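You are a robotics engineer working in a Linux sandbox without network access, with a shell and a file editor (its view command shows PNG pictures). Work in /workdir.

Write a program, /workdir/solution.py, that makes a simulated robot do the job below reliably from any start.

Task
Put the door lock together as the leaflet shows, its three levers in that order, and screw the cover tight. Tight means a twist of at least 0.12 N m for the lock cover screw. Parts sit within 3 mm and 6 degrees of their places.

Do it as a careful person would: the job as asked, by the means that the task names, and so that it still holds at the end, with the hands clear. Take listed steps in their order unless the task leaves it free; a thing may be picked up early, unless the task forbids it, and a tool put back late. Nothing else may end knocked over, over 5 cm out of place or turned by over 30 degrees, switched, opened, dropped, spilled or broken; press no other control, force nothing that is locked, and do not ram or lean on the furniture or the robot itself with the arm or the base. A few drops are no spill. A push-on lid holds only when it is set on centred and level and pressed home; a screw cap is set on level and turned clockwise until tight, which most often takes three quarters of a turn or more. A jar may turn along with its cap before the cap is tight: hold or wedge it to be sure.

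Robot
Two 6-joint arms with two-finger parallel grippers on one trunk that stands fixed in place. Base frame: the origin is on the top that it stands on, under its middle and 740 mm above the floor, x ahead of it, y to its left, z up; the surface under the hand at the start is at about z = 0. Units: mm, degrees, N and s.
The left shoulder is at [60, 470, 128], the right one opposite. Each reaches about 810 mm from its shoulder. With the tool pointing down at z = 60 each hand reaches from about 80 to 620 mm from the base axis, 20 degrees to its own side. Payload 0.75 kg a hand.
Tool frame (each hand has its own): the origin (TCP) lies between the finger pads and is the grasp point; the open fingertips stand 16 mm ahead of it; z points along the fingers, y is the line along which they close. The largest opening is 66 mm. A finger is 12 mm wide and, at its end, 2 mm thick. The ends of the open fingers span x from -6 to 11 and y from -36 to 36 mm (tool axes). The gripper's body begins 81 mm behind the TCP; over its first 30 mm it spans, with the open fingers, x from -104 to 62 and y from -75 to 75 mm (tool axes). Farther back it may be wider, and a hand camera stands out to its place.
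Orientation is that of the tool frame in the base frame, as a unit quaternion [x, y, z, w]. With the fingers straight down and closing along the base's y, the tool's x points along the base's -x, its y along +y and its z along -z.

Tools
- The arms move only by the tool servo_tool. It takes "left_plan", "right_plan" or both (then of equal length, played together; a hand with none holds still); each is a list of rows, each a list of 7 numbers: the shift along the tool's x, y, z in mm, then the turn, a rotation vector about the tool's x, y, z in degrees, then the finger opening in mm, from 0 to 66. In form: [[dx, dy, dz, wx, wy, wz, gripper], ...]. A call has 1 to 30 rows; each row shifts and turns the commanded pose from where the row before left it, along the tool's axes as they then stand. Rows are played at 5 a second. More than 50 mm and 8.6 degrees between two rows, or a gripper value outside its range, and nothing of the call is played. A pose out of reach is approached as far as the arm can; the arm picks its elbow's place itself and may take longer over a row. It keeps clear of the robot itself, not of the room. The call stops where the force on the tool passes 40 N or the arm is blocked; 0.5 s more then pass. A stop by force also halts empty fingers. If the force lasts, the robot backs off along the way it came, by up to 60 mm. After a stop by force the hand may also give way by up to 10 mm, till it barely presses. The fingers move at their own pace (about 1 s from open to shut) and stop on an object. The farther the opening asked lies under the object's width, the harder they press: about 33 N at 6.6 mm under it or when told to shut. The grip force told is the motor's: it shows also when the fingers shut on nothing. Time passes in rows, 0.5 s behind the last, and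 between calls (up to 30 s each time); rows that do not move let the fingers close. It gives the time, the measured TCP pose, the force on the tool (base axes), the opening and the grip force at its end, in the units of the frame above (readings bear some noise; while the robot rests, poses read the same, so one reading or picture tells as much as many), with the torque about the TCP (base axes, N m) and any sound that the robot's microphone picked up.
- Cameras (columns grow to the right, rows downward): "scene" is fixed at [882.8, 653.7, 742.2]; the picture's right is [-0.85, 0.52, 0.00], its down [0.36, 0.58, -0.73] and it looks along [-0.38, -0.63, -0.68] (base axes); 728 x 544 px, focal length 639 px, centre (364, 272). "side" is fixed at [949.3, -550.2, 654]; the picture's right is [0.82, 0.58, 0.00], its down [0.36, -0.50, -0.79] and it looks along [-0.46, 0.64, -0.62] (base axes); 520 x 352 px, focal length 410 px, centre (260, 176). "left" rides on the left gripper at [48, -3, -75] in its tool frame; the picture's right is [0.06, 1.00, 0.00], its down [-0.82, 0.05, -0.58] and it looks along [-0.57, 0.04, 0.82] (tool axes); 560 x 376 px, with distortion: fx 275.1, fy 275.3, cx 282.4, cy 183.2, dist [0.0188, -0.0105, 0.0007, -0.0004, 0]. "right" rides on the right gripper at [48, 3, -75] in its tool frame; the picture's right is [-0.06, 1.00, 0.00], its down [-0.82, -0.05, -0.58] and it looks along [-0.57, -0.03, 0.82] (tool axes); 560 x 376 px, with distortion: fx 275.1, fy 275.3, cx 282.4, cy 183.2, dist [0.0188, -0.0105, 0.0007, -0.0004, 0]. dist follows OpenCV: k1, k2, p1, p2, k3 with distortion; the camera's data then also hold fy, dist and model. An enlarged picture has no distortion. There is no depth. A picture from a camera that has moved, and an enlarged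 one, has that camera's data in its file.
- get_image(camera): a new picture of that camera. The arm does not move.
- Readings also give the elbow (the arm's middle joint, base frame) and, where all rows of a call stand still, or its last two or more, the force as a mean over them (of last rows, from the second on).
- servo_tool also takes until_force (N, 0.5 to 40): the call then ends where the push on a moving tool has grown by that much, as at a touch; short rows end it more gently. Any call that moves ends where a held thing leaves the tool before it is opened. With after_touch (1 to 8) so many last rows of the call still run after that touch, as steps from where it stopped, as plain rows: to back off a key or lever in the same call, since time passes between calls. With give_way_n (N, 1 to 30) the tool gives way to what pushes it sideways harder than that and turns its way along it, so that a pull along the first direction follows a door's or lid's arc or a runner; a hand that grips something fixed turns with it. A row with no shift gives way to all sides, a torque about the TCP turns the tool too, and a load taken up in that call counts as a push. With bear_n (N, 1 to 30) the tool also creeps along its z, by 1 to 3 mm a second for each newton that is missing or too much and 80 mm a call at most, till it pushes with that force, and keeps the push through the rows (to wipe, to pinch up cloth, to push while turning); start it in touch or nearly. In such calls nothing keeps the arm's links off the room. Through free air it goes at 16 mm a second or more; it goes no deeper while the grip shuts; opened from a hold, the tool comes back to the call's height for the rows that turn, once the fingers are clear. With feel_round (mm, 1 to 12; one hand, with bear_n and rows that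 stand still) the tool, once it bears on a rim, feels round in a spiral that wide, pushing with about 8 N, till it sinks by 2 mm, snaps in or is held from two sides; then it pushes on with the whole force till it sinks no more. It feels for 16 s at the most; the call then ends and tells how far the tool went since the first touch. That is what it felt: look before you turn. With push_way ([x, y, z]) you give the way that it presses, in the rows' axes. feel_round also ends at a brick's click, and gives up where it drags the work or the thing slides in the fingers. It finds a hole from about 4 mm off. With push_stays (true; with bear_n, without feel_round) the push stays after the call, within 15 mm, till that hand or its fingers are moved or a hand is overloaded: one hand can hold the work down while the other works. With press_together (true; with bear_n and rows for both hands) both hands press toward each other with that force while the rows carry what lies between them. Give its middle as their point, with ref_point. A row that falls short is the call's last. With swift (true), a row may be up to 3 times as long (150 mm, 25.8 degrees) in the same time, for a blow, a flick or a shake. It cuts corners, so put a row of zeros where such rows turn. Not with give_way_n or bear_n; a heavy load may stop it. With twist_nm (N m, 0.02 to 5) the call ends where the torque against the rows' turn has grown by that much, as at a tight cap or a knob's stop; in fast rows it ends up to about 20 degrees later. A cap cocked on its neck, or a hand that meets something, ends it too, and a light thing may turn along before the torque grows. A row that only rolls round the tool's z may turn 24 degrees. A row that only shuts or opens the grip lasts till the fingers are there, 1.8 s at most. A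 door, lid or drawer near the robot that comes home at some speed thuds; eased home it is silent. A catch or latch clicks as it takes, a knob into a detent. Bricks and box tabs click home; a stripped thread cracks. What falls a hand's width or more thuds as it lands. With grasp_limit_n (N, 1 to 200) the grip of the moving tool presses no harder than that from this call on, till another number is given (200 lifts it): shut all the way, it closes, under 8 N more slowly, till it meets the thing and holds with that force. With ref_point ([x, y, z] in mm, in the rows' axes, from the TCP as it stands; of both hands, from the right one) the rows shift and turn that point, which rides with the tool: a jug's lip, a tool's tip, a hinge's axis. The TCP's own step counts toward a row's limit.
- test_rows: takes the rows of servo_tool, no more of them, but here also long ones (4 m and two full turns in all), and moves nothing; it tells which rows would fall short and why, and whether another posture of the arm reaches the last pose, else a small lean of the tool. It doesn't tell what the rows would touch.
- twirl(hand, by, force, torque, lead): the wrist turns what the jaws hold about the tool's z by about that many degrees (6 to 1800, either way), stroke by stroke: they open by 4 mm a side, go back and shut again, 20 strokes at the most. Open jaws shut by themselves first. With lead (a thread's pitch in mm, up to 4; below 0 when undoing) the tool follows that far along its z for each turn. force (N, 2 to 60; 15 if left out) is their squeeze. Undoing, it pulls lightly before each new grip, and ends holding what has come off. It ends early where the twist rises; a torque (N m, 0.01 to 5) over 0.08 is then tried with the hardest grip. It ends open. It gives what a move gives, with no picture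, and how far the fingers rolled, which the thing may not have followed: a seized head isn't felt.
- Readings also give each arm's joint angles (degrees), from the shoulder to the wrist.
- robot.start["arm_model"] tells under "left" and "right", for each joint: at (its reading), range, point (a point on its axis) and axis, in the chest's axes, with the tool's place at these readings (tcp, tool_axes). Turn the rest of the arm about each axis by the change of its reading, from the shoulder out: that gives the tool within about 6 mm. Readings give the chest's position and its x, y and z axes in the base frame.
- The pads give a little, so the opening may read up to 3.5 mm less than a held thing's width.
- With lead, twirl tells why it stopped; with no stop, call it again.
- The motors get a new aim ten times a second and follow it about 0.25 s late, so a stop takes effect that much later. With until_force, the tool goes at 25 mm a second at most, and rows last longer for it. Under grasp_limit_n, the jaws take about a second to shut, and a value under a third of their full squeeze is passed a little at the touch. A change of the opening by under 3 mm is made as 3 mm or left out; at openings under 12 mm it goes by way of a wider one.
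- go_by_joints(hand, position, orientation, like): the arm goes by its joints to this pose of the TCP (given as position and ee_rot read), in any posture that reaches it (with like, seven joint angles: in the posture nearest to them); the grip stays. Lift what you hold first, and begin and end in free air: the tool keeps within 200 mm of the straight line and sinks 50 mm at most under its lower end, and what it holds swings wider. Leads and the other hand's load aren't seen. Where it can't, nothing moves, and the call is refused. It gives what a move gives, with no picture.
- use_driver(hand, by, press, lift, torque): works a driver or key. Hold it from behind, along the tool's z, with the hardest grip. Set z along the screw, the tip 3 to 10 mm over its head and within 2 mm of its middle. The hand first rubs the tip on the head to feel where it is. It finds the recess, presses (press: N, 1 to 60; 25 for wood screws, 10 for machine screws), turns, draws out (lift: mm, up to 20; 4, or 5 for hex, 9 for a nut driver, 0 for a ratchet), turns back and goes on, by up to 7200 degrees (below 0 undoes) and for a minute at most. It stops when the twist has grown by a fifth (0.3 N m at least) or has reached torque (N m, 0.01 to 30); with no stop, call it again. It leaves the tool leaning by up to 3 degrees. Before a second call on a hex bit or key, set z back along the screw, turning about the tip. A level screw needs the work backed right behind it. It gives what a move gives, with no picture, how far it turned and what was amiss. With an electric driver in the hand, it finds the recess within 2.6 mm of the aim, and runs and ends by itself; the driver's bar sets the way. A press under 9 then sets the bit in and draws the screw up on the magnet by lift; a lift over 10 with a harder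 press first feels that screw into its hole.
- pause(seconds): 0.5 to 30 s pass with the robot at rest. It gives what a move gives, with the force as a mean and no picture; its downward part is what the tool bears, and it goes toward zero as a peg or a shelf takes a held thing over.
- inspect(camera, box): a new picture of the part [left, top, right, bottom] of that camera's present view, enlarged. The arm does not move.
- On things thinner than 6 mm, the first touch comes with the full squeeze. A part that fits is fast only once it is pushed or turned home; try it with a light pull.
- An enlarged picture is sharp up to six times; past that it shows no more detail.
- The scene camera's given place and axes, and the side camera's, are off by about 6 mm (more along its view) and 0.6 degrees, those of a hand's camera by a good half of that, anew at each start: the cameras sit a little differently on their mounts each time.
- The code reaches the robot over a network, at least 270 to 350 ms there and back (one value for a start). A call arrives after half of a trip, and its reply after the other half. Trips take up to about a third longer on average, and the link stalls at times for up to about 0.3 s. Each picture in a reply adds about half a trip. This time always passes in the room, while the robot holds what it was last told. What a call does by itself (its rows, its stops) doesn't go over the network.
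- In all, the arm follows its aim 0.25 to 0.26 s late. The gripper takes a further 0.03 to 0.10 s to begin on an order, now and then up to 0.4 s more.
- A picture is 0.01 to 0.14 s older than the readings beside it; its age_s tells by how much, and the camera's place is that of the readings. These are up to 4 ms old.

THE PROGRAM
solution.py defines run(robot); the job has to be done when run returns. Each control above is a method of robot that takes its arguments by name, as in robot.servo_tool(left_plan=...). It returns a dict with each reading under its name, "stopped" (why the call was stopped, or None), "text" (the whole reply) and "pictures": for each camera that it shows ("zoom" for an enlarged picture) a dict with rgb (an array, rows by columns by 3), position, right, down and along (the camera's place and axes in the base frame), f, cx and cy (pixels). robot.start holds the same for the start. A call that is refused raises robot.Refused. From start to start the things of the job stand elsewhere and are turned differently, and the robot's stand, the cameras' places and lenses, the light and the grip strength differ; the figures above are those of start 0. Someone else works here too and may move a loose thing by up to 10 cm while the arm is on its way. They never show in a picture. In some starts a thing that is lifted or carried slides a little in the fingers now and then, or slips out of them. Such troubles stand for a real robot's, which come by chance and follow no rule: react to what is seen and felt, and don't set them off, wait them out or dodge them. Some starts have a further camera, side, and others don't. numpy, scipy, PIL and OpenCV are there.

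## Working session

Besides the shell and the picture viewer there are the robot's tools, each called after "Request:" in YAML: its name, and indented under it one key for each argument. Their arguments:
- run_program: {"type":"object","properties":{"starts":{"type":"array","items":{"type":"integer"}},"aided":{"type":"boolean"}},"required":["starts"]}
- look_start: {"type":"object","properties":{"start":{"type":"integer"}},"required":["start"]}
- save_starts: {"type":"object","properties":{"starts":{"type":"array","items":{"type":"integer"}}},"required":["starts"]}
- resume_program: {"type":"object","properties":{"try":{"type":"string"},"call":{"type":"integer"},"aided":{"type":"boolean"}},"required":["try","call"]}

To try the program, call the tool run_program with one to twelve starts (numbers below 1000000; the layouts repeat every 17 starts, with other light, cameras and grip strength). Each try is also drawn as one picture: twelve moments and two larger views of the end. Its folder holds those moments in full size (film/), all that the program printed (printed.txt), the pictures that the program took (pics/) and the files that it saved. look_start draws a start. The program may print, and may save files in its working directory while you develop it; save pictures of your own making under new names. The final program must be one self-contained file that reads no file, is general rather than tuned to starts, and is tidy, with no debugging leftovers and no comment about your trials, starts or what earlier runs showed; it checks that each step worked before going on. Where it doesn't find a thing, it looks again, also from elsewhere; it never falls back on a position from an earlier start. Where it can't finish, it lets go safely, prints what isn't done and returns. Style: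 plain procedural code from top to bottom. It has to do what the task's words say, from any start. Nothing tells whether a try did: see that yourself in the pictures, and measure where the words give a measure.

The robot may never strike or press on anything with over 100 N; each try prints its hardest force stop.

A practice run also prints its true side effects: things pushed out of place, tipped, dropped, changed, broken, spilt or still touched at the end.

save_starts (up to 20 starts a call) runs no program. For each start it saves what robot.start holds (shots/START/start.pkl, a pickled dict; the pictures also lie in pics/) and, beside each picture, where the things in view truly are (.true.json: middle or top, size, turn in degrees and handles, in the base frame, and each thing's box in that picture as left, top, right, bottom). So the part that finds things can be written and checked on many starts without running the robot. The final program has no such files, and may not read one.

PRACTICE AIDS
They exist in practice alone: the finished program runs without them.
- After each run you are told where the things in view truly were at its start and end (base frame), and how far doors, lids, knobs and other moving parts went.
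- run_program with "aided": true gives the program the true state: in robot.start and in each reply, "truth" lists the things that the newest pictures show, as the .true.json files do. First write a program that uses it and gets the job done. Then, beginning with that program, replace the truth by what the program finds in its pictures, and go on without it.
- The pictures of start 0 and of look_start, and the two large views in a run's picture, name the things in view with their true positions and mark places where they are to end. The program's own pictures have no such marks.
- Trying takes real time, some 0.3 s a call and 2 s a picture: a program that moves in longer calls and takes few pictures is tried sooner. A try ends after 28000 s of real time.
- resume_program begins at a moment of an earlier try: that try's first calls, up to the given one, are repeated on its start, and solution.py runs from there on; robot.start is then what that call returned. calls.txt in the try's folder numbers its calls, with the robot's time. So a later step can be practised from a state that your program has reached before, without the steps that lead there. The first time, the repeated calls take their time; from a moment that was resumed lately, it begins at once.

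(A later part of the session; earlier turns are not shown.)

```bash
cd /workdir; cat src/10_geometry.py src/20_solids.py src/30_models.py
```

```text
import functools
import itertools

import cv2
import numpy as np
from numpy.linalg import inv, norm
from scipy.spatial import ConvexHull
from scipy.spatial.transform import Rotation

# ---------------------------------------------------------------- frames (mm, degrees)


def frame(R=None, p=(0, 0, 0)):
    T = np.eye(4)
    T[:3, 3] = p
    if R is not None:
        T[:3, :3] = R
    return T


def turn(vector):
    return frame(cv2.Rodrigues(np.radians(np.asarray(vector, float)))[0])


def turn_of(T):
    return Rotation.from_matrix(T[:3, :3]).as_rotvec(degrees=True)


def shift(x, y, z):
    return frame(None, (x, y, z))


def rx(a):
    return turn((a, 0, 0))


def ry(a):
    return turn((0, a, 0))


def rz(a):
    return turn((0, 0, a))


def apply(T, points):
    return np.asarray(points, float) @ T[:3, :3].T + T[:3, 3]


def unit(v):
    v = np.asarray(v, float)
    return v / np.maximum(norm(v, axis=-1, keepdims=True), 1e-12)


def wrap(a):
    return (a + 180) % 360 - 180


def heading(v):
    return np.degrees(np.arctan2(v[1], v[0]))


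def angle(a, b):
    return np.degrees(np.arccos(np.clip(unit(a) @ unit(b), -1, 1)))


def nudged(T, step):
    """T shifted by step[:3] and turned about its own origin by step[3:], both in the outer axes."""
    return frame(turn(step[3:])[:3, :3] @ T[:3, :3], T[:3, 3] + step[:3])


def gap(A, B):
    """The step that nudges A into B."""
    return np.r_[B[:3, 3] - A[:3, 3], turn_of(B[:3, :3] @ A[:3, :3].T)]


def near(A, B, mm, degrees):
    step = gap(A, B)
    return norm(step[:3]) <= mm and norm(step[3:]) <= degrees


def swing(a, b):
    """The least turn that takes direction a into direction b."""
    axis = np.cross(unit(a), unit(b))
    if norm(axis) < 1e-9:
        axis = np.cross(unit(a), (0.6, 0.8, 0.01))
    return turn(unit(axis) * angle(a, b))


def level(T):
    return rz(heading(T[:3, 0])) + shift(*T[:3, 3]) - np.eye(4)


DOWN = ry(180)
UP = np.array([0.0, 0.0, 1.0])

# ---------------------------------------------------------------- shapes as convex solids and their edges


def prism(outline, z0, z1):
    return np.array([(x, y, z) for z in (z0, z1) for x, y in outline], float)


def box(x0, x1, y0, y1, z0, z1):
    return prism([(x0, y0), (x1, y0), (x1, y1), (x0, y1)], z0, z1)


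def circle(x, y, r, n=24):
    return [(x + r * np.cos(a), y + r * np.sin(a)) for a in np.arange(n) * 2 * np.pi / n]


def lathe(x, y, *rings, n=24):
    """A convex round body from (radius, height) pairs."""
    return np.array([(*p, z) for r, z in rings for p in circle(x, y, r, n)])


def rod(x, y, r, z0, z1):
    return lathe(x, y, (r, z0), (r, z1))


def rim(outline, z, facing=1):
    """The outline of a hole or mark on a level face."""
    return np.array([(x, y, z) for x, y in outline], float), UP * facing


def planes_of(points):
    equations = ConvexHull(points).equations
    return equations[np.unique(equations.round(4), axis=0, return_index=True)[1]]


def depth_in(solids, points):
    """How deep each point lies in the union of the solids; below zero outside."""
    return np.max([-(points @ s[:, :3].T + s[:, 3]).max(-1) for s in solids], axis=0)


def shape(bodies, rims=(), spacing=1.5):
    """Solids, and samples along every edge that can show in a picture."""
    corners = np.vstack(list(bodies) + [points for points, _ in rims])
    lines, base = [], 0
    for body in bodies:
        hull = ConvexHull(body)
        for i, neighbours in enumerate(hull.neighbors):
            for k, j in enumerate(neighbours):
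                a, b = hull.equations[i, :3], hull.equations[j, :3]
                if i < j and a @ b < 0.9998:
                    lines.append((*(np.delete(hull.simplices[i], k) + base), a, b, True))
        base += len(body)
    for points, facing in rims:
        lines += [(base + i, base + (i + 1) % len(points), facing, facing, False) for i in range(len(points))]
        base += len(points)
    samples = []
    for i, j, a, b, solid in lines:
        n = max(1, round(norm(corners[j] - corners[i]) / spacing))
        samples += [(i, j, (k + 0.5) / n, a, b, solid) for k in range(n)]
    i, j, part, a, b, solid = (np.array(column) for column in zip(*samples))
    along = corners[j] - corners[i]
    points = corners[i] + along * part[:, None]
    weight = norm(along, axis=1) / np.maximum(1, np.round(norm(along, axis=1) / spacing))
    solids = [planes_of(body) for body in bodies]
    around = np.radians(np.arange(16) * 22.5 + 11)[:, None, None]
    probes = points + 0.1 * (np.cos(around) * a + np.sin(around) * np.cross(unit(along), a))
    filled = (depth_in(solids, probes) > 0).sum(0)
    smooth = solid & ((a * b).sum(1) > 0.85)
    keep = ~solid | (smooth & (filled <= 8)) | (~smooth & (filled != 8) & (filled < 15))
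    edges = dict(points=points, along=unit(along), a=a, b=b, smooth=smooth, weight=weight, i=i, j=j, part=part)
    balls = [(body.mean(0), norm(body - body.mean(0), axis=1).max()) for body in bodies]
    return dict({key: value[keep] for key, value in edges.items()}, solids=solids, balls=balls, corners=corners,
                bodies=bodies, boxes=[(body.min(0), body.max(0)) for body in bodies])


def apart(one, one_pose, two, two_pose, far=30.0):
    """The gap between two placed models, below zero where they overlap, and no more than far."""
    relative = inv(one_pose) @ two_pose
    for model, other, T in ((one, two, relative), (two, one, inv(relative))):
        points = apply(T, other["points"])
        low, high = model["corners"].min(0), model["corners"].max(0)
        points = points[((points > low - max(far, 0)) & (points < high + max(far, 0))).all(1)]
        for planes, (low, high) in zip(model["solids"], model["boxes"]) if len(points) else ():
            close = points[((points > low - max(far, 0)) & (points < high + max(far, 0))).all(1)]
            if len(close):
                far = min(far, (close @ planes[:, :3].T + planes[:, 3]).max(1).min())
    return far


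def hidden(model, points, eye, grown=-0.06):
    """Which points the model hides from the eye; all in the model's frame."""
    rays = eye - points
    lengths = np.maximum((rays * rays).sum(1), 1e-9)
    out = np.zeros(len(points), bool)
    for planes, (middle, radius) in zip(model["solids"], model["balls"]):
        t = np.clip(((middle - points) * rays).sum(1) / lengths, 0, 1)
        close = np.flatnonzero(~out & (norm(points + t[:, None] * rays - middle, axis=1) < radius + max(grown, 0)))
        if len(close):
            rate = rays[close] @ planes[:, :3].T
            rate[np.abs(rate) < 1e-9] = 1e-9
            t = (grown - points[close] @ planes[:, :3].T - planes[:, 3]) / rate
            out[close] = np.where(rate < 0, t, 0).max(1).clip(0) < np.where(rate > 0, t, 1).min(1).clip(None, 1)
    return out

# ---------------------------------------------------------------- the things of the job

FLOOR, WALL = 28.0, 43.6
SCREW_HOLES = [(-32, 2), (54, -12)]
PINS = [(-52, 2), (20, -26)]


def mirrored(half):
    return half + [(x, -y) for x, y in half[::-1]]


def oblong(x0, x1, y0, y1):
    return [(x0, y0), (x1, y0), (x1, y1), (x0, y1)]


def case_shape():
    bodies = [box(-95, 95, -70, 70, 3.9, 23.5), box(-73, 73, -47, 47, 23.5, FLOOR), rod(2, 2, 10.5, FLOOR, 32.6),
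              lathe(5.5, 15.5, (1.55, FLOOR), (1.55, 36.3), (0.95, 37.8)), box(52.1, 56.1, 20, 34, FLOOR, 40.3)]
    bodies += [box(*plan, FLOOR, WALL) for plan in ((-73, 73, -47, -44), (-73, 73, 44, 47), (70, 73, -47, 47),
                                                    (-73, -70, 35.9, 47), (-73, -70, -14.2, 18.2), (-73, -70, -47, -37.9))]
    bodies += [box(8, 15.2, y, y + 3, FLOOR, 32.5) for y in (19.5, 31.5)]
    bodies += [box(30, 46, y, y + 2, FLOOR, 33.5) for y in (19.3, 32.9)]
    bodies += [rod(x, y, 5.7, FLOOR, 43.8) for x, y in SCREW_HOLES]
    bodies += [lathe(x, y, (2.45, FLOOR), (2.45, 47.6), (1.3, 50)) for x, y in PINS]
    return shape(bodies, [rim(circle(x, y, 2.1), 43.8) for x, y in SCREW_HOLES] + [rim(circle(2, 2, 7.3), 32.6)])


def latch_shape():
    head = np.array([(x, y, z) for y in (-8, 8) for x, z in ((-54, 0), (-26, 0), (-26, 12.2), (-42.8, 12.2), (-54, 2.1))])
    return shape([head, box(-27, 49, -4.05, 4.05, 0, 9.3), box(48, 54, -18, 5, 0, 9)], spacing=1)


def bolt_shape():
    return shape([box(-58, -30.5, -10.9, 10.9, 0, 12.5), box(-31.5, 58, -11.05, 11.05, 0, 3),
                  lathe(4.1, 0, (1.8, 1), (1.8, 12.8), (0.95, 15))], [rim(oblong(30, 49, -2.9, 2.9), 3)], spacing=1)


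def lever_shape(gate):
    nose = [(25 + 8.1 * np.cos(a), 8.1 * np.sin(a)) for a in np.radians([90, 60, 30, 1])]
    outline = mirrored([(-33, 6.4), (-31.9, 9), (-29.3, 10.1), (5.1, 10.1)] + nose)
    sides = [[(-20.15, 4.35 * s), (-13.85, 4.35 * s), (-13.85, gate + 2 * s), (-4.15, gate + 2 * s), (-4.15, 4.35 * s),
              (2.15, 4.35 * s)][::s] for s in (1, -1)]
    marks = [rim(mark, z, facing) for mark in (sides[0] + sides[1], circle(25, 0, 2.85)) for z, facing in ((3, 1), (0, -1))]
    return shape([prism(outline, 0, 3)], marks, spacing=1)


def follower_shape():
    arms = mirrored([(16, 1.5), (15.2, 2.1), (6, 4.2), (-6, 4.2), (-15.2, 2.1), (-16, 1.5)])
    square = oblong(-3.85, 3.85, -3.85, 3.85)
    return shape([rod(0, 0, 8.05, 5.1, 15.2), rod(0, 0, 7.05, 0, 6), prism(arms, 5.4, 10.25)],
                 [rim(square, 15.2), rim(square, 0, -1)], spacing=0.7)


def spring_shape(length=27.5, turns=8, radius=4.25, wire=0.65):
    """A cylinder as an obstacle, and the outline of the coiled wire as edges."""
    model = shape([apply(ry(90), rod(0, 0, 5, -14, 14))])
    part = np.linspace(-0.5, 0.5, int(turns * 24))
    phase = 2 * np.pi * turns * part
    out = np.column_stack([0 * phase, np.cos(phase), np.sin(phase)])
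    line = out * radius + np.outer(part, (length, 0, 0))
    along = unit(np.gradient(line, axis=0))
    around = [np.concatenate([np.cos(a) * out + np.sin(a) * np.cross(along, out) for a in np.radians(np.arange(12) * 30 + k)])
              for k in (0, -15, 15)]
    count = len(around[0])
    return dict(model, points=np.tile(line, (12, 1)) + wire * around[0], along=np.tile(along, (12, 1)), a=around[1],
                b=around[2], smooth=np.ones(count, bool), weight=np.full(count, 1.1), balls=[])


def cover_shape():
    outline = [(x * a, y * b) for x, y in ((73, 44.1), (72.1, 46.2), (70.1, 47.1)) for a in (1, -1) for b in (1, -1)]
    holes = [rim(circle(x, y, 2.83), 2.4) for x, y in SCREW_HOLES + PINS]
    return shape([prism(outline, 0, 2.4), rod(2, 2, 11.1, 1, 14)], holes + [rim(circle(2, 2, 5.95), 14)])


def screw_shape():
    return shape([lathe(0, 0, (4.5, 9.9), (4.5, 13), (3.5, 14)), lathe(0, 0, (1.5, 0), (2.4, 1.15), (2.4, 10.4))],
                 spacing=0.5)


def oval(r):
    around = np.array(circle(0, 0, 1, 28))
    return np.sign(around) * np.abs(around) ** 0.75 * (r, 0.935 * r)


def driver_shape():
    grip = [(13.3, 54.7), (16.6, 64.6), (17.2, 76), (17.2, 88), (15.7, 91), (12, 93.3), (6, 94.6), (1, 95)]
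    bodies = [np.array([(x, y, z) for r, z in rings for x, y in oval(r)])
              for rings in (grip, [(12.8, 43.7), (14.1, 45.2), (13.3, 54.7)])]
    return shape(bodies + [lathe(0, 0, (0.6, 0), (3, 5), (3, 45))], [rim(oval(17.3), 87.5)], spacing=1)


def board_shape(bodies, rims):
    """Both boards have one outline, so what stands on them counts for more."""
    model = shape([box(-105, 105, -135, 135, 0, 9)] + bodies, rims, spacing=2)
    return dict(model, weight=model["weight"] * np.where(model["i"] < 8, 0.6, 1.6))


def parts_board_shape():
    bodies = [rod(55, -30, 12, 1, 13.5)] + [box(-66, -40, y - 3, y + 3, 1, 17) for y in (-15, -60, -105)]
    bodies += [box(x - 4, x + 4, 33.3, 46.7, 1, 17) for x in (-45, 45)]
    bodies += [box(45, 65, y, y + 7, 1, 11) for y in (-107, -90)]
    return board_shape(bodies, [rim(circle(55, -30, 7.5), 13.5)])


def tool_board_shape():
    bodies = [box(-85, 5, 60, 90, 1, 25), box(35, 85, 50, 100, 1, 45)]
    bodies += [box(x - 4, x + 4, -95, -25, 1, 17) for x in (-50, 50)]
    return board_shape(bodies, [rim(circle(x, 75, 2.8), 25) for x in (-65, -15)])


def leaflet_shape():
    return shape([np.array([(x, y, z) for x in (-210, 210) for y, z in ((-96, 0), (96, 0), (38, 265))], float)], spacing=4)


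@functools.cache
def fingers(width):
    """Both fingers in the frame between their tips."""
    w = width / 2
    finger = np.array([(x, w + y, 0) for x in (-5, 5) for y in (0, 1.62)]
                      + [(x, w + y, -46) for x in (-21.5, 14) for y in (4.62, 22.6)])
    model = shape([finger, finger * (1, -1, 1)], spacing=0.6)
    low = model["points"][:, 2] > -41
    model.update({key: model[key][low] for key in ("points", "along", "a", "b", "smooth", "weight")})
    return model


@functools.cache
def gripper(width):
    """The fingers, their roots and the body behind them."""
    w = width / 2
    root = np.array([(x, w + y, -46) for x in (-21.5, 14) for y in (4.62, 22.6)]
                    + [(x, w + y, -97) for x in (-42, 26) for y in (4, 42)])
    return shape(fingers(width)["bodies"] + [root, root * (1, -1, 1), box(-108, 59, -75, 75, -160, -97)], spacing=2.5)


FURNITURE = ["case", "parts board", "tool board", "leaflet"]
LEVERS = ["brass lever", "blued lever", "copper lever"]
SCREWS = ["first screw", "second screw"]
MODELS = {"case": case_shape(), "latch": latch_shape(), "follower": follower_shape(), "spring": spring_shape(),
          "dead bolt": bolt_shape(), "cover": cover_shape(), "driver": driver_shape(), "leaflet": leaflet_shape(),
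          "parts board": parts_board_shape(), "tool board": tool_board_shape(),
          **dict(zip(LEVERS, map(lever_shape, (0, 2.2, -2.2)))), **dict.fromkeys(SCREWS, screw_shape())}



def dots(xs, ys, z):
    return np.array([(x, y, z) for x in np.atleast_1d(xs) for y in np.atleast_1d(ys)], float)


def fence(x, y, z):
    return np.vstack([dots(np.linspace(-x, x, 5), (-y, y), z), dots((-x, x), np.linspace(-y, y, 5)[1:-1], z)])


BOARD_PAINT = [("wood", np.vstack([fence(96, 126, 9), fence(50, 65, 9)])), ("grey", fence(117, 147, 0))]
PAINT = {
    "case": [("wood", fence(86, 61, 23.5)), ("grey", fence(58, 34, FLOOR))],
    "parts board": BOARD_PAINT, "tool board": BOARD_PAINT,
    "leaflet": [("grey", dots(np.linspace(-190, 190, 5), -110, 0))],
    "driver": [("brass", dots((-8, 8), (-8, 8), 93)), ("grey", dots((-4, 4), (-4, 4), 60))],
    "cover": [("brass", dots((-4, 8), (-4, 8), 14)), ("grey", fence(64, 38, 2.4))],
    "latch": [("brass", dots(np.arange(-45, 52, 8), 0, 6)), ("not brass", dots((-15, 10, 35), (-16, 16), 5))],
    "dead bolt": [("brass", dots((-52, -37), (-6, 0, 6), 8)), ("grey", dots((-14, -4, 14, 24, 54), (-6, 6), 3))],
    "follower": [("brass", np.vstack([dots((-11, -5, 5, 11), 0, 8), dots(0, (-5, 5), 8)])), ("not brass", fence(21, 19, 8))],
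    "spring": [("steel", dots((-10, -5, 0, 5, 10), 0, 0))],
    **dict.fromkeys(SCREWS, [("steel", dots(0, 0, 9))]),
    **{name: [(colour, np.vstack([dots((-28, -24, 7, 12, 17), (-4, 4), 3), dots((-15, -5), (-7, 7), 3)])),
              ("not " + colour, dots((-20, 0, 20), (-17, 17), 3))] for name, colour in zip(LEVERS, ("brass", "blue", "copper"))}}


def tilts(rolls, pitches=(0,)):
    return [ry(pitch) @ rx(roll) for roll in rolls for pitch in pitches]


# The ways a thing may lie, the likeliest first, and the turn about the upright after which it looks the same.
ATTITUDES = {
    "latch": (tilts([0]), tilts(range(0, 360, 45), (-12, 0, 12))),
    "dead bolt": (tilts([0]), tilts((0, 22, -22, 45, -45, 90, -90, 180), (-12, 0, 12))),
    "follower": (tilts([0, 180]), tilts(range(0, 360, 30), (0, 25, 50, 80))),
    "spring": (tilts(range(0, 360, 90)), tilts(range(0, 360, 90), (20, 45, 90))),
    "cover": (tilts([0]), tilts((-9, 0, 9), (-9, 0, 9))),
    **dict.fromkeys(SCREWS, (tilts([78, 180]), tilts((0, 30, 55, 100, 125, 150)))),
    **dict.fromkeys(LEVERS, (tilts([0]), tilts(range(0, 360, 45), (-14, 0, 14)))),
    **dict.fromkeys(FURNITURE + ["driver"], (tilts([0]),))}
```

```bash
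cd /workdir; cat src/40_fit.py src/45_search.py src/50_belief.py
```

```text
# ---------------------------------------------------------------- fitting shapes to pictures


def view_of(picture):
    """A picture without distortion, with its camera's pose."""
    axes = np.column_stack([picture["right"], picture["down"], picture["along"]])
    pose = frame(Rotation.from_matrix(axes).as_matrix(), picture["position"])
    rgb = picture["rgb"]
    tone = np.log(cv2.GaussianBlur(rgb.astype(np.float32), (0, 0), 0.7) + 22)
    mix = np.array([[0.33, 0.34, 0.33], [1.0, -1.0, 0.0], [0.5, 0.5, -1.0]], np.float32)
    return dict(rgb=rgb, tone=cv2.transform(tone, mix), pose=pose, told=pose, f=picture["f"],
                centre=np.array([picture["cx"], picture["cy"]]) - 0.5, size=np.array(rgb.shape[1::-1]), blinds=[])


def project(view, points):
    local = (np.asarray(points, float) - view["pose"][:3, 3]) @ view["pose"][:3, :3]
    return view["centre"] + view["f"] * local[..., :2] / np.maximum(local[..., 2:], 1)


def rays_of(view, pixels):
    flat = (np.asarray(pixels, float) - view["centre"]) / view["f"]
    return np.concatenate([flat, np.ones_like(flat[..., :1])], -1) @ view["pose"][:3, :3].T


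def on_plane(view, pixels, z):
    rays, eye = rays_of(view, pixels), view["pose"][:3, 3]
    return eye + rays * ((z - eye[2]) / np.minimum(rays[..., 2:], -1e-3))


def inside(view, pixels, margin=3):
    return ((pixels > margin) & (pixels < view["size"] - 1 - margin)).all(-1)


def sample(image, pixels):
    grid = pixels.reshape(len(pixels), -1, 2).astype(np.float32)
    out = cv2.remap(image, grid[..., 0], grid[..., 1], cv2.INTER_LINEAR, borderMode=cv2.BORDER_REPLICATE)
    return out.reshape(pixels.shape[:-1] + image.shape[2:])


def facing(model, eye):
    """The samples on a sharp edge that faces the eye, or on a round body's outline."""
    rays = eye - model["points"]
    a, b = (rays * model["a"]).sum(1) > 0, (rays * model["b"]).sum(1) > 0
    return np.flatnonzero(np.where(model["smooth"], a != b, a | b))


def showing(model, T, view, others=()):
    """The model's edge samples that the view sees, past its fingers and the other (model, pose) pairs."""
    eye = view["pose"][:3, 3]
    local_eye = apply(inv(T), eye)
    seen = facing(model, local_eye)
    seen = seen[inside(view, project(view, apply(T, model["points"][seen])))]
    seen = seen[~hidden(model, model["points"][seen], local_eye)]
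    blinds = [(other, view["pose"] @ pose, 0.5) for other, pose in view["blinds"]]
    for other, pose, grown in blinds + [(other, pose, -0.1) for other, pose in others]:
        back = inv(pose)
        seen = seen[~hidden(other, apply(back @ T, model["points"][seen]), apply(back, eye), grown)]
    return seen


def edge_geometry(model, T, view, seen):
    """Pixels and normals of the samples, and how a nudge of T moves them along their normals."""
    points = apply(T, model["points"][seen])
    pixels = project(view, points)
    run = project(view, points + 0.1 * model["along"][seen] @ T[:3, :3].T) - pixels
    normals = unit(run[:, ::-1] * (1, -1))
    R = view["pose"][:3, :3]
    depth = np.maximum((points - view["pose"][:3, 3]) @ R[:, 2], 1)
    slope = np.column_stack([normals * view["f"], -((pixels - view["centre"]) * normals).sum(1)]) / depth[:, None] @ R.T
    jacobian = np.hstack([slope, np.radians(np.cross(points - T[:3, 3], slope))])
    return pixels, normals, jacobian, model["weight"][seen] * norm(run, axis=1) * 10


def edge_profiles(view, pixels, normals, reach):
    """Edge strength along each normal, at whole pixel steps from -reach to reach."""
    steps = np.arange(-reach - 1, reach + 2)[None, :, None]
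    line = pixels[:, None] + steps * normals[:, None]
    side = (normals[:, ::-1] * (1, -1))[:, None]
    rows = [sample(view["tone"], line + k * side) for k in (-1.5, 0, 1.5)]
    mean = sum(rows) / 3
    across = norm(mean[:, 2:] - mean[:, :-2], axis=2)
    return np.maximum(across - 0.5 * norm(rows[2] - rows[0], axis=2)[:, 1:-1], 0)


def edge_offsets(view, pixels, normals, spread):
    """How far along its normal each sample's edge lies, and how clear that edge is (0 to 1)."""
    reach = int(2.2 * spread + 2)
    strength = edge_profiles(view, pixels, normals, reach)
    low, mid, high = strength[:, :-2], strength[:, 1:-1], strength[:, 2:]
    offsets = np.arange(1 - reach, reach) + 0.5 * (high - low) / np.maximum(2 * mid - low - high, 1e-6)
    clear = np.where((mid >= low) & (mid > high), mid ** 2 / (mid ** 2 + 0.09 ** 2), 0)
    best = np.argmax(clear * np.sqrt(mid) * np.exp(-0.5 * np.minimum(offsets / spread, 9) ** 2), axis=1)
    rows = np.arange(len(pixels))
    return offsets[rows, best].clip(-reach, reach), clear[rows, best]


def support(model, T, view, others=(), slack=1.3):
    """The share of the visible edges that the picture confirms, and their length in pixels."""
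    seen = showing(model, T, view, others)
    if len(seen) < 4:
        return 0.0, 0.0
    pixels, normals, _, length = edge_geometry(model, T, view, seen)
    offsets, clear = edge_offsets(view, pixels, normals, slack)
    return float(length @ (clear * np.exp(-0.5 * (offsets / slack) ** 2)) / length.sum()), float(length.sum())


def stiffness(mm, degrees):
    return np.diag(1 / np.r_[np.ones(3) * mm, np.ones(3) * degrees] ** 2)


def fit(model, T, view, prior, spread, others=(), anchor=None):
    """Draw the model onto the view's edges. spread is the first search width in mm; prior ties T to anchor.

    Returns the pose and the information that the picture holds about it."""
    anchor = T if anchor is None else anchor
    scale = view["f"] / norm(view["pose"][:3, 3] - T[:3, 3])
    widths = [max(spread * scale, 1.0)]
    while widths[-1] > 1.0:
        widths.append(max(widths[-1] / 1.6, 1.0))
    checked = None
    for width in widths + [1.0]:
        if checked is None or not near(T, checked, 1.0, 2.0):
            checked, visible = T, showing(model, T, view, others)
        seen = visible[::1 + int(len(visible) * width / 2500)]
        if len(seen) < 4:
            return T, np.zeros((6, 6))
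        pixels, normals, jacobian, length = edge_geometry(model, T, view, seen)
        offsets, clear = edge_offsets(view, pixels, normals, width)
        jacobian, offsets, weight = jacobian / width, offsets / width, clear * np.minimum(length / 6, 1)
        step, pull = np.zeros(6), gap(T, anchor)
        for soft in (1.5, 1.0, 0.7, 0.6):
            robust = weight / (1 + ((offsets - jacobian @ step) / soft) ** 2) ** 2
            info = jacobian.T @ (jacobian * robust[:, None])
            step = np.linalg.solve(info + prior, jacobian.T @ (offsets * robust) + prior @ pull)
        T = nudged(T, step)
    edge_error = 0.3 + 0.05 * scale
    return T, info / (1 + robust.sum() / 10) / edge_error ** 2



# ---------------------------------------------------------------- searching a level plane


def ramp(values, low, high):
    return np.clip((values - low) / (high - low), 0, 1)


def suits(colour, tone):
    """How well each cell of a tone picture goes with a colour, from 0 to 1."""
    if colour.startswith("not "):
        return 1 - suits(colour[4:], tone)
    light, red, yellow = np.moveaxis(tone, -1, 0)
    copper = ramp(red - 0.3 * yellow, 0.1, 0.2)
    if colour == "steel":
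        glitter = np.sqrt(cv2.cornerMinEigenVal(np.ascontiguousarray(light), 5).clip(0))
        return glitter / (glitter + 0.05) * ramp(-np.abs(yellow), -0.3, -0.15)
    return {"brass": ramp(yellow, 0.3, 0.46) * (1 - copper), "copper": copper, "blue": ramp(-yellow, 0.12, 0.26),
            "wood": ramp(yellow, 0.07, 0.15) * ramp(-yellow, -0.48, -0.36), "grey": ramp(-np.abs(yellow), -0.15, -0.07)}[colour]


def cover_up(mask, view, model, T):
    for body in model["bodies"]:
        cv2.fillConvexPoly(mask, cv2.convexHull(project(view, apply(T, body)).clip(-9000, 9000).round().astype(np.int32)), 0)


def open_sight(view, others=()):
    """1 where the picture is covered neither by the hands nor by these placed models."""
    mask = np.ones(view["rgb"].shape[:2], np.float32)
    for model, T in [(model, view["pose"] @ pose) for model, pose in view["blinds"]] + list(others):
        cover_up(mask, view, model, T)
    return cv2.erode(mask, np.ones((5, 5)))


def flatten(view, middle, reach, grain, others=()):
    """The picture laid onto the level plane through middle."""
    n = int(reach / grain)
    steps = np.arange(-n, n + 1) * grain
    x, y = np.meshgrid(middle[0] + steps, middle[1] + steps)
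    pixels = project(view, np.stack([x, y, np.full_like(x, middle[2])], -1))
    blur = 0.4 * grain * view["f"] / norm(view["pose"][:3, 3] - middle)
    tone = sample(cv2.GaussianBlur(view["tone"], (0, 0), max(blur, 0.3)), pixels)
    valid = inside(view, pixels) & (sample(open_sight(view, others), pixels) > 0.99)
    valid = cv2.erode(valid.astype(np.uint8), np.ones((3, 3))) > 0
    return dict(view=view, middle=np.asarray(middle, float), n=n, grain=grain, tone=tone, valid=valid)


def edge_maps(flat):
    """How clear an edge each cell holds, in eight directions."""
    gx, gy = (cv2.Sobel(flat["tone"], cv2.CV_32F, k, 1 - k, scale=0.25) for k in (1, 0))
    xx, xy, yy = ((a * b).sum(2) for a, b in ((gx, gx), (gx, gy), (gy, gy)))
    power, way = np.hypot(xx - yy, 2 * xy), np.arctan2(2 * xy, xx - yy)
    clear = power / (power + 0.13 ** 2) * flat["valid"]
    maps = np.array([cv2.GaussianBlur(cv2.dilate(clear * np.cos(way - k * np.pi / 4).clip(0) ** 2, np.ones((2, 2))),
                                      (0, 0), 0.7) for k in range(8)], np.float32)
    maps -= 0.6 * np.array([cv2.blur(m, (9, 9)) for m in maps])
    maps[:, ~flat["valid"]] = 0.08
    return maps


def cells_of(flat, points):
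    eye = flat["view"]["pose"][:3, 3]
    cast = eye + (points - eye) * ((flat["middle"][2] - eye[2]) / (points[:, 2:] - eye[2]))
    return (cast[:, :2] - flat["middle"][:2]) / flat["grain"] + flat["n"]


def sweep(flat, name, poses, reach, keep=4, edges=True):
    """Slide a thing over the plane in each of the poses, scoring edges and colours; the best (score, pose) pairs."""
    model, r = MODELS[name], int(reach / flat["grain"])
    maps = list(edge_maps(flat)) if edges else []
    maps += [np.where(flat["valid"], suits(colour, flat["tone"]), 0.3 * edges) for colour, _ in PAINT[name]]
    maps = np.pad(np.array(maps, np.float32), ((0, 0), (r, r), (r, r)), constant_values=0.08)
    eye, found = flat["view"]["pose"][:3, 3], []
    for T in poses:
        groups = [(np.full(len(points), 8 * edges + k), cells_of(flat, apply(T, points)), 0.5 / len(PAINT[name]))
                  for k, (_, points) in enumerate(PAINT[name])]
        if edges:
            local_eye = apply(inv(T), eye)
            seen = facing(model, local_eye)
            total = np.cumsum(model["weight"][seen])
            seen = seen[np.unique(np.searchsorted(total, (np.arange(220) + 0.5) / 220 * total[-1]))]
            seen = seen[~hidden(model, model["points"][seen], local_eye)]
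            cells = cells_of(flat, apply(T, model["points"][seen]))
            run = cells_of(flat, apply(T, model["points"][seen] + 0.1 * model["along"][seen])) - cells
            groups.append((np.round(np.arctan2(run[:, 0], -run[:, 1]) / (np.pi / 8)).astype(int) % 8, cells + 0.5, 1))
        score = np.zeros((2 * r + 1, 2 * r + 1), np.float32)
        for layers, cells, share in groups:
            part = np.zeros_like(score)
            for k, (i, j) in zip(layers.tolist(), cells.round().astype(int).clip(0, 2 * flat["n"]).tolist()):
                part += maps[k, j:j + 2 * r + 1, i:i + 2 * r + 1]
            score += part * (share / max(len(layers), 1))
        for _ in range(keep if not edges else 2):
            _, best, _, (i, j) = cv2.minMaxLoc(score)
            found.append((best, shift((i - r) * flat["grain"], (j - r) * flat["grain"], 0) @ T))
            cv2.circle(score, (i, j), 6, -9, -1)
    return distinct(found, keep, 5 * flat["grain"], 14 if edges else 360)


def distinct(found, keep, mm, degrees):
    out = []
    for item in sorted(found, key=lambda item: -item[0]):
        if not any(norm(item[1][:3, 3] - other[1][:3, 3]) < mm and near(item[1], other[1], mm, degrees) for other in out):
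            out.append(item)
            if len(out) == keep:
                break
    return out


def painted(name, T, view):
    """How well the picture's colours go with a thing at T, from 0 to 1."""
    shares = []
    for colour, points in PAINT[name]:
        pixels = project(view, apply(T, points))
        if inside(view, pixels).any():
            shares.append(suits("grey" if colour == "steel" else colour, sample(view["tone"], pixels[inside(view, pixels)])).mean())
    return float(np.mean(shares)) if shares else 0.0
# ---------------------------------------------------------------- the arms' geometry

HANDS = ("left", "right")
TIP = shift(3.5, 0, 16)
LIMITS = np.array([[-170, -100, 5, -170, -100, -172], [170, 66, 174, 170, 122, 172]])
UPPER, FORE, WRIST = (60, 0, 300), 300, 199.7

now = {}          # the robot, its last reading and the covariance of all that is believed
state = {}        # believed poses of things and cameras, and the arms' joint errors
slots = {}        # where each entry of state sits in the covariance
carrier = {}      # the hand or thing that a thing rides on; its pose is then in that frame
shoulder, joints, slack, opening = {}, {}, {}, {}


def links(hand, q):
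    """Frames of the elbow, the wrist and the point between the fingertips."""
    elbow = shoulder[hand] @ rz(q[0]) @ ry(q[1]) @ shift(*UPPER) @ ry(q[2])
    wrist = elbow @ shift(0, 0, FORE) @ rz(q[3]) @ ry(q[4])
    return elbow, wrist, wrist @ shift(0, 0, WRIST) @ rz(q[5]) @ TIP


def solve(hand, T):
    """The joint angles, elbow up, that put the fingertips at T; None beyond reach."""
    T = inv(shoulder[hand]) @ T @ inv(TIP)
    wrist = T[:3, 3] - WRIST * T[:3, 2]
    upper, span = norm(UPPER), norm(wrist)
    if not 60 < span < upper + FORE:
        return None
    crook = np.degrees(np.arctan2(UPPER[0], UPPER[2]))
    pitch = np.degrees(np.arctan2(norm(wrist[:2]), wrist[2]) - np.arccos((upper ** 2 + span ** 2 - FORE ** 2) / (2 * upper * span)))
    bend = 180 - np.degrees(np.arccos((upper ** 2 + FORE ** 2 - span ** 2) / (2 * upper * FORE)))
    M = (rz(heading(wrist)) @ ry(pitch + bend))[:3, :3].T @ T[:3, :3]
    return np.array([heading(wrist), pitch - crook, bend + crook, heading(M[:2, 2]), angle(M[:, 2], UP),
                     heading((-M[2, 0], M[2, 1]))])


def sag(q):
    """How far each joint's command lies from where gravity lets it rest."""
    upper, fore = np.sin(np.radians(q[1] + 11)), np.sin(np.radians(q[1] + q[2]))
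    tool = np.sin(np.radians(q[1] + q[2] + q[4] * np.cos(np.radians(q[3]))))
    return np.array([0, -1.45 * upper - 0.45 * fore - 0.4 * tool, -0.55 * fore - 0.4 * tool, 0, -0.4 * tool, 0])


def joint_errors(hand, q, s=state):
    steady, flex, passing = s[hand].reshape(3, 6)
    return steady + flex * sag(q) + passing


def tip(hand, s=state):
    return links(hand, joints[hand] + joint_errors(hand, joints[hand], s))[2]


def readings_for(hand, T):
    """What the joints have to read for the fingertips to be truly at T."""
    q = solve(hand, T)
    return None if q is None else q - joint_errors(hand, q - joint_errors(hand, q))

# ---------------------------------------------------------------- one Kalman filter over arms, cameras and things


def place(name, s=state):
    """The pose of a hand, camera or thing in the base frame."""
    if name is None:
        return np.eye(4)
    return tip(name, s) if name in HANDS else place(carrier.get(name), s) @ s[name]


def chain(name):
    return [] if name is None else [name] + chain(carrier.get(name))


def believe(name, value, spread, on=None):
    """Start afresh on one entry; spread is a list of standard deviations or a covariance."""
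    spread = np.asarray(spread, float)
    if name not in slots:
        slots[name] = len(now["cov"]) + np.arange(len(spread))
        now["cov"] = np.pad(now["cov"], (0, len(spread)))
    now["cov"][slots[name]] = now["cov"][:, slots[name]] = 0
    state[name], carrier[name] = value, on
    loosen(name, spread)


def loosen(name, spread):
    spread = np.asarray(spread, float)
    now["cov"][np.ix_(slots[name], slots[name])] += spread if spread.ndim == 2 else np.diag(spread ** 2)


def forget(name):
    state.pop(name, None)
    carrier.pop(name, None)


def stepped(value, step):
    return nudged(value, step) if value.ndim == 2 else value + step


def slopes(function, names, s=state):
    """How the pose function(s) moves with every believed number."""
    H, base = np.zeros((6, len(now["cov"]))), function(s)
    for name in set(names):
        for column, step in zip(slots[name], 0.01 * np.eye(len(slots[name]))):
            H[:, column] = gap(base, function({**s, name: stepped(s[name], step)})) * 100
    return H


def spread_of(name, within=None):
    """The covariance of a pose relative to another frame, in the base axes."""
    outer = place(within)
    H = slopes(lambda s: outer @ inv(place(within, s)) @ place(name, s), chain(name) + chain(within))
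    return H @ now["cov"] @ H.T


def hand_over(name, to):
    """Let a thing ride on another frame from now on."""
    def relative(s):
        return inv(place(to, s)) @ place(name, s)
    H = slopes(relative, chain(name) + chain(to))
    rows = H @ now["cov"]
    now["cov"][slots[name]], now["cov"][:, slots[name]] = rows, rows.T
    now["cov"][np.ix_(slots[name], slots[name])] = rows @ H.T
    state[name], carrier[name] = relative(state), to


def learn(function, names, measured, info):
    """Take in that the pose function(state) was measured, with this information matrix."""
    cov, start = now["cov"], dict(state)
    change = np.zeros(len(cov))
    for _ in range(3):
        H = slopes(function, names)
        gain = cov @ H.T @ np.linalg.solve(np.eye(6) + info @ H @ cov @ H.T, info)
        last, change = change, gain @ (gap(function(state), measured) + H @ change)
        state.update({name: stepped(value, change[slots[name]]) for name, value in start.items()})
        if np.abs(change - last).max() < 1:
            break
    cov = cov - gain @ H @ cov
    now["cov"] = (cov + cov.T) / 2
```

```bash
cd /workdir; cat src/60_arm.py src/70_look.py
```

```text
# ---------------------------------------------------------------- moving the arms

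FRICTION = np.array([0.2, 0.62, 0.3, 0.2, 0.16, 0.25])
PASSING = np.array([0.1, 0.12, 0.12, 0.2, 0.2, 0.2])
MOUNTS = {"left": (47.9, -2.78, -75.1, -28.03, -26.46, 83.61), "right": (47.95, 2.76, -75.2, -26.84, -28.51, 90.22)}


class Trouble(Exception):
    """A step did not go as it should."""


def read_tip(reading, hand):
    return frame(Rotation.from_quat(reading[hand + "_ee_rot"]).as_matrix(), reading[hand + "_position"]) @ TIP


def take_reading(reading):
    now["reading"] = reading
    for hand in HANDS:
        q = solve(hand, read_tip(reading, hand))
        if q is None:
            q = np.delete(reading[hand + "_joint angles"], 2) * ((-1, 1, 1, -1, 1, -1) if hand == "left" else 1)
        kept = np.exp(-max(norm(q - joints.get(hand, q)) - 0.2, 0) / 60)
        passing = slots[hand][12:]
        now["cov"][passing] *= kept
        now["cov"][:, passing] *= kept
        now["cov"][passing, passing] += (1 - kept ** 2) * PASSING ** 2
        state[hand] = state[hand] * np.repeat([1, 1, kept], 6)
        joints[hand] = q
    return reading


def wake(robot):
    for table in (now, state, slots, carrier, joints):
        table.clear()
    now.update(robot=robot, cov=np.zeros((0, 0)), mistaken={}, cast={})
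    chest = frame(Rotation.from_matrix(np.transpose(robot.start["chest axes"])).as_matrix(), robot.start["chest position"])
    for hand, side in zip(HANDS, (1, -1)):
        shoulder[hand] = shift(*chest[:3, 3].round()) @ rz(round(heading(chest[:3, 0]))) @ shift(60, 470 * side, 0)
        slack[hand], opening[hand] = np.zeros(6), 66
        believe(hand, np.zeros(18), np.r_[1, 1, 1, 3, 3, 3, np.full(6, 0.6), PASSING])
    take_reading(robot.start)
    for camera, picture in robot.start["pictures"].items():
        view = view_of(picture)
        pose, tone = view["pose"], view["tone"].reshape(-1, 3)
        now["cast"][camera] = np.median(tone[(np.abs(tone[:, 2] - 0.03) < 0.13) & (tone[:, 0] > 4.6)], axis=0) * (0, 1, 1)
        if camera in HANDS:
            mount = inv(TIP) @ nudged(np.eye(4), np.array(MOUNTS[camera]))
            believe(camera + " camera", mount, (4, 3, 4, 0.35, 0.35, 0.35), on=camera)
        else:
            believe(camera + " camera", pose, (7, 7, 7, 0.6, 0.6, 0.6))


def row(A, B, width):
    step = inv(A @ inv(TIP)) @ B @ inv(TIP)
    return [*map(float, step[:3, 3]), *map(float, turn_of(step)), float(width)]


def between(A, B, mm, degrees):
    """Poses in even steps from A, which is left out, to B."""
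    step = gap(A, B)
    n = int(max(1, np.ceil(norm(step[:3]) / mm), np.ceil(norm(step[3:]) / degrees)))
    return [nudged(A, step * k / n) for k in range(1, n + 1)]


def play(hand, path, width=None, rest=1, pressing=False, **options):
    """Lead the joint readings along the path, making up for sag and for the friction of joints that turn round."""
    opening[hand] = opening[hand] if width is None else width
    anchor, lead = joints[hand], slack[hand]
    command = anchor + sag(anchor) + lead
    poses = [links(hand, command)[2]]
    for q in path:
        going = np.abs(q - anchor) > 0.03
        lead = np.where(going, np.sign(q - anchor) * FRICTION, lead)
        anchor = np.where(going, q, anchor)
        command = q + sag(q) + lead
        poses += between(poses[-1], links(hand, command)[2], 44, 8.3)
    rows = [row(A, B, opening[hand]) for A, B in zip(poses, poses[1:] + poses[-1:] * rest)]
    for first in range(0, len(rows), 30):
        reading = take_reading(now["robot"].servo_tool(**{hand + "_plan": rows[first:first + 30]}, **options))
        if reading["stopped"]:
            break
    lead = command - joints[hand] - sag(joints[hand])
    slack[hand] = np.zeros(6) if reading["stopped"] else lead if pressing else lead.clip(-FRICTION, FRICTION)
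    return reading


def glide(hand, T, mm=25, **options):
    """Go straight to T, this many mm a row."""
    path = [readings_for(hand, pose) for pose in between(tip(hand), T, mm, max(mm / 4, 3))]
    if any(q is None for q in path):
        raise Trouble("the %s hand cannot reach that far" % hand)
    return play(hand, path, **options)


def joint_path(hand, start, end):
    for n in itertools.count(max(1, int(np.abs(end - start).max() / 8))):
        path = np.linspace(start, end, n + 1)
        poses = [links(hand, q)[2] for q in path]
        if all(near(A, B, 34, 7.6) for A, B in zip(poses, poses[1:])):
            return list(path[1:])


def settle(hand, T, mm=0.4, degrees=0.6, tries=5):
    for _ in range(tries):
        if near(tip(hand), T, mm, degrees):
            return True
        glide(hand, T, 10)
    return near(tip(hand), T, mm, degrees)


def set_fingers(hand, width, rest=2, **options):
    reading = play(hand, [], width, rest, **options)
    return reading[hand + "_gripper_width"]
# ---------------------------------------------------------------- looking


def width_of(hand):
    return round(max(now["reading"][hand + "_gripper_width"], 0) * 2) / 2


def lens(camera):
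    """The camera's whole view, as believed, without a picture."""
    picture = now["robot"].start["pictures"][camera]
    return dict(pose=place(camera + " camera"), f=picture["f"], centre=np.array([picture["cx"], picture["cy"]]),
                size=np.array(picture["rgb"].shape[1::-1]))


def zoom(camera, points, margin=0.0):
    """An enlarged picture that holds these points and margin mm around them."""
    whole, points = lens(camera), np.reshape(points, (-1, 3))
    pixels = project(whole, points).clip(0, whole["size"])
    border = margin * whole["f"] / norm(points.mean(0) - whole["pose"][:3, 3])
    half = np.clip(((np.ptp(pixels, axis=0) + 2 * border) / whole["size"]).max(), 1 / 6, 1) * whole["size"] / 2
    middle = np.clip((pixels.min(0) + pixels.max(0)) / 2, half, whole["size"] - half)
    corners = [int(v) for v in np.r_[middle - half, middle + half].round()]
    view = view_of(now["robot"].inspect(camera=camera, box=corners)["pictures"]["zoom"])
    view["camera"] = camera
    view["tone"] -= now["cast"][camera]
    return refresh(view)


def refresh(view):
    """Bring the view's pose, and the hands that may cover it, up to what is now believed."""
    view["pose"] = place(view["camera"] + " camera")
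    view["blinds"] = [(gripper(width_of(hand)), inv(view["pose"]) @ tip(hand)) for hand in HANDS if hand != view["camera"]]
    if view["camera"] in HANDS:
        view["blinds"] = [(gripper_in_view(width_of(view["camera"])), inv(state[view["camera"] + " camera"]))]
    return view


@functools.cache
def gripper_in_view(width):
    return dict(gripper(width), **{key: gripper(width)[key][:4] for key in ("bodies", "solids", "balls")})


def corners_of(name, T=None):
    return apply(place(name) if T is None else T, MODELS[name]["corners"])


def radius_of(name):
    return norm(MODELS[name]["corners"], axis=1).max()


def things():
    return [name for name in MODELS if name in state]


def neighbours(name, T=None):
    """The other things close enough to hide some of this one."""
    T = place(name) if T is None else T
    poses = {other: place(other) for other in things() if other not in (name, "leaflet")}
    return [(MODELS[other], pose) for other, pose in poses.items()
            if norm(pose[:2, 3] - T[:2, 3]) < radius_of(name) + radius_of(other) + 30]


def accept(name, view, T, info):
    """Enter the pose at which a view shows a thing; one that is far from the belief has been moved."""
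    camera, eye = view["camera"] + " camera", view["pose"]
    step = gap(place(name), T)
    surprise = step @ np.linalg.solve(np.eye(6) + info @ spread_of(name, camera), info @ step)
    if surprise > 30:
        back = np.kron(np.eye(2), place(carrier[name])[:3, :3].T)
        loosen(name, slide_of(name, back @ step))
    learn(lambda s: eye @ inv(place(camera, s)) @ place(name, s), chain(name) + chain(camera), T, info)
    refresh(view)
    return surprise


def slide_of(name, step):
    """The covariance of an unforeseen shift by about this step; furniture stays level."""
    level_only = (1, 1, 0, 0, 0, 1) if name in FURNITURE else np.ones(6)
    return (np.repeat([norm(step[:3]) + 0.3, norm(step[3:]) + 0.3], 3) * level_only)


def match(name, view, T, cov, others):
    """The best fit of a thing whose pose is known to this covariance: support, edge length, pose and information."""
    model, radius = MODELS[name], radius_of(name)
    prior = inv(4 * cov + inv(stiffness(0.5, 0.5)))
    sight = unit(T[:3, 3] - view["pose"][:3, 3])
    across, turning = np.trace(cov[:3, :3]) - sight @ cov[:3, :3] @ sight, np.sqrt(np.trace(cov[3:, 3:]))
    doubt = 2.5 * np.hypot(np.sqrt(max(across, 0)), np.radians(turning) * radius / 2)
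    grain = float(np.clip(radius / 50, 0.35, 1.5))
    starts = [(T, float(np.clip(doubt / 2, grain / 2, 2 * grain)))]
    if doubt > 3 * grain:
        middle, stride = apply(T, model["points"].mean(0)), np.degrees(2.5 * grain / radius)
        count = int(min(2.5 * np.sqrt(cov[5, 5]), 24) / stride + 0.5)
        reach = min(doubt, 45)
        poses = [nudged(T, np.r_[0, 0, 0, 0, 0, k * stride]) for k in range(-count, count + 1)]
        flat = flatten(view, middle, 1.3 * radius + reach, grain)
        starts += [(pose, 2 * grain) for _, pose in sweep(flat, name, poses, reach, keep=3)]
    fits = [fit(model, pose, view, prior, spread, others, T) for pose, spread in starts]
    return max(((*support(model, pose, view, others), pose, info) for pose, info in fits), key=lambda item: item[0])


def observe(name, view, least=0.5):
    """Bring a thing's pose up to date from a view. Tells whether the view shows it there."""
    cov = spread_of(name, view["camera"] + " camera")
    share, length, T, info = match(name, view, place(name), cov, neighbours(name))
    if share < least or length < 120:
        return False
    accept(name, view, T, info)
    return True


def calibrate_fingers(hand):
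    """Find where the hand's camera sits relative to its fingertips."""
    camera = hand + " camera"
    for width in (66, 30):
        set_fingers(hand, width, 5)
        model = fingers(width_of(hand))
        view = zoom(hand, apply(tip(hand), [(0, y, -8) for y in (-width / 2, width / 2)]), 19)
        view.update(pose=state[camera], blinds=[])
        grid = itertools.product((-8, -4, 0, 4, 8), (-4, 0, 4), (-4, 4)) if width == 66 else [(0, 0, 0)]
        fits = [fit(model, shift(*start), view, stiffness(6, 0.5), 2 if width == 66 else 0.7, anchor=np.eye(4))
                for start in grid]
        T, info = max(fits, key=lambda item: support(model, item[0], view, slack=2)[0])
        if support(model, T, view)[0] > 0.4:
            learn(lambda s: view["pose"] @ inv(s[camera]), [camera], T, info)
    set_fingers(hand, 66)
```

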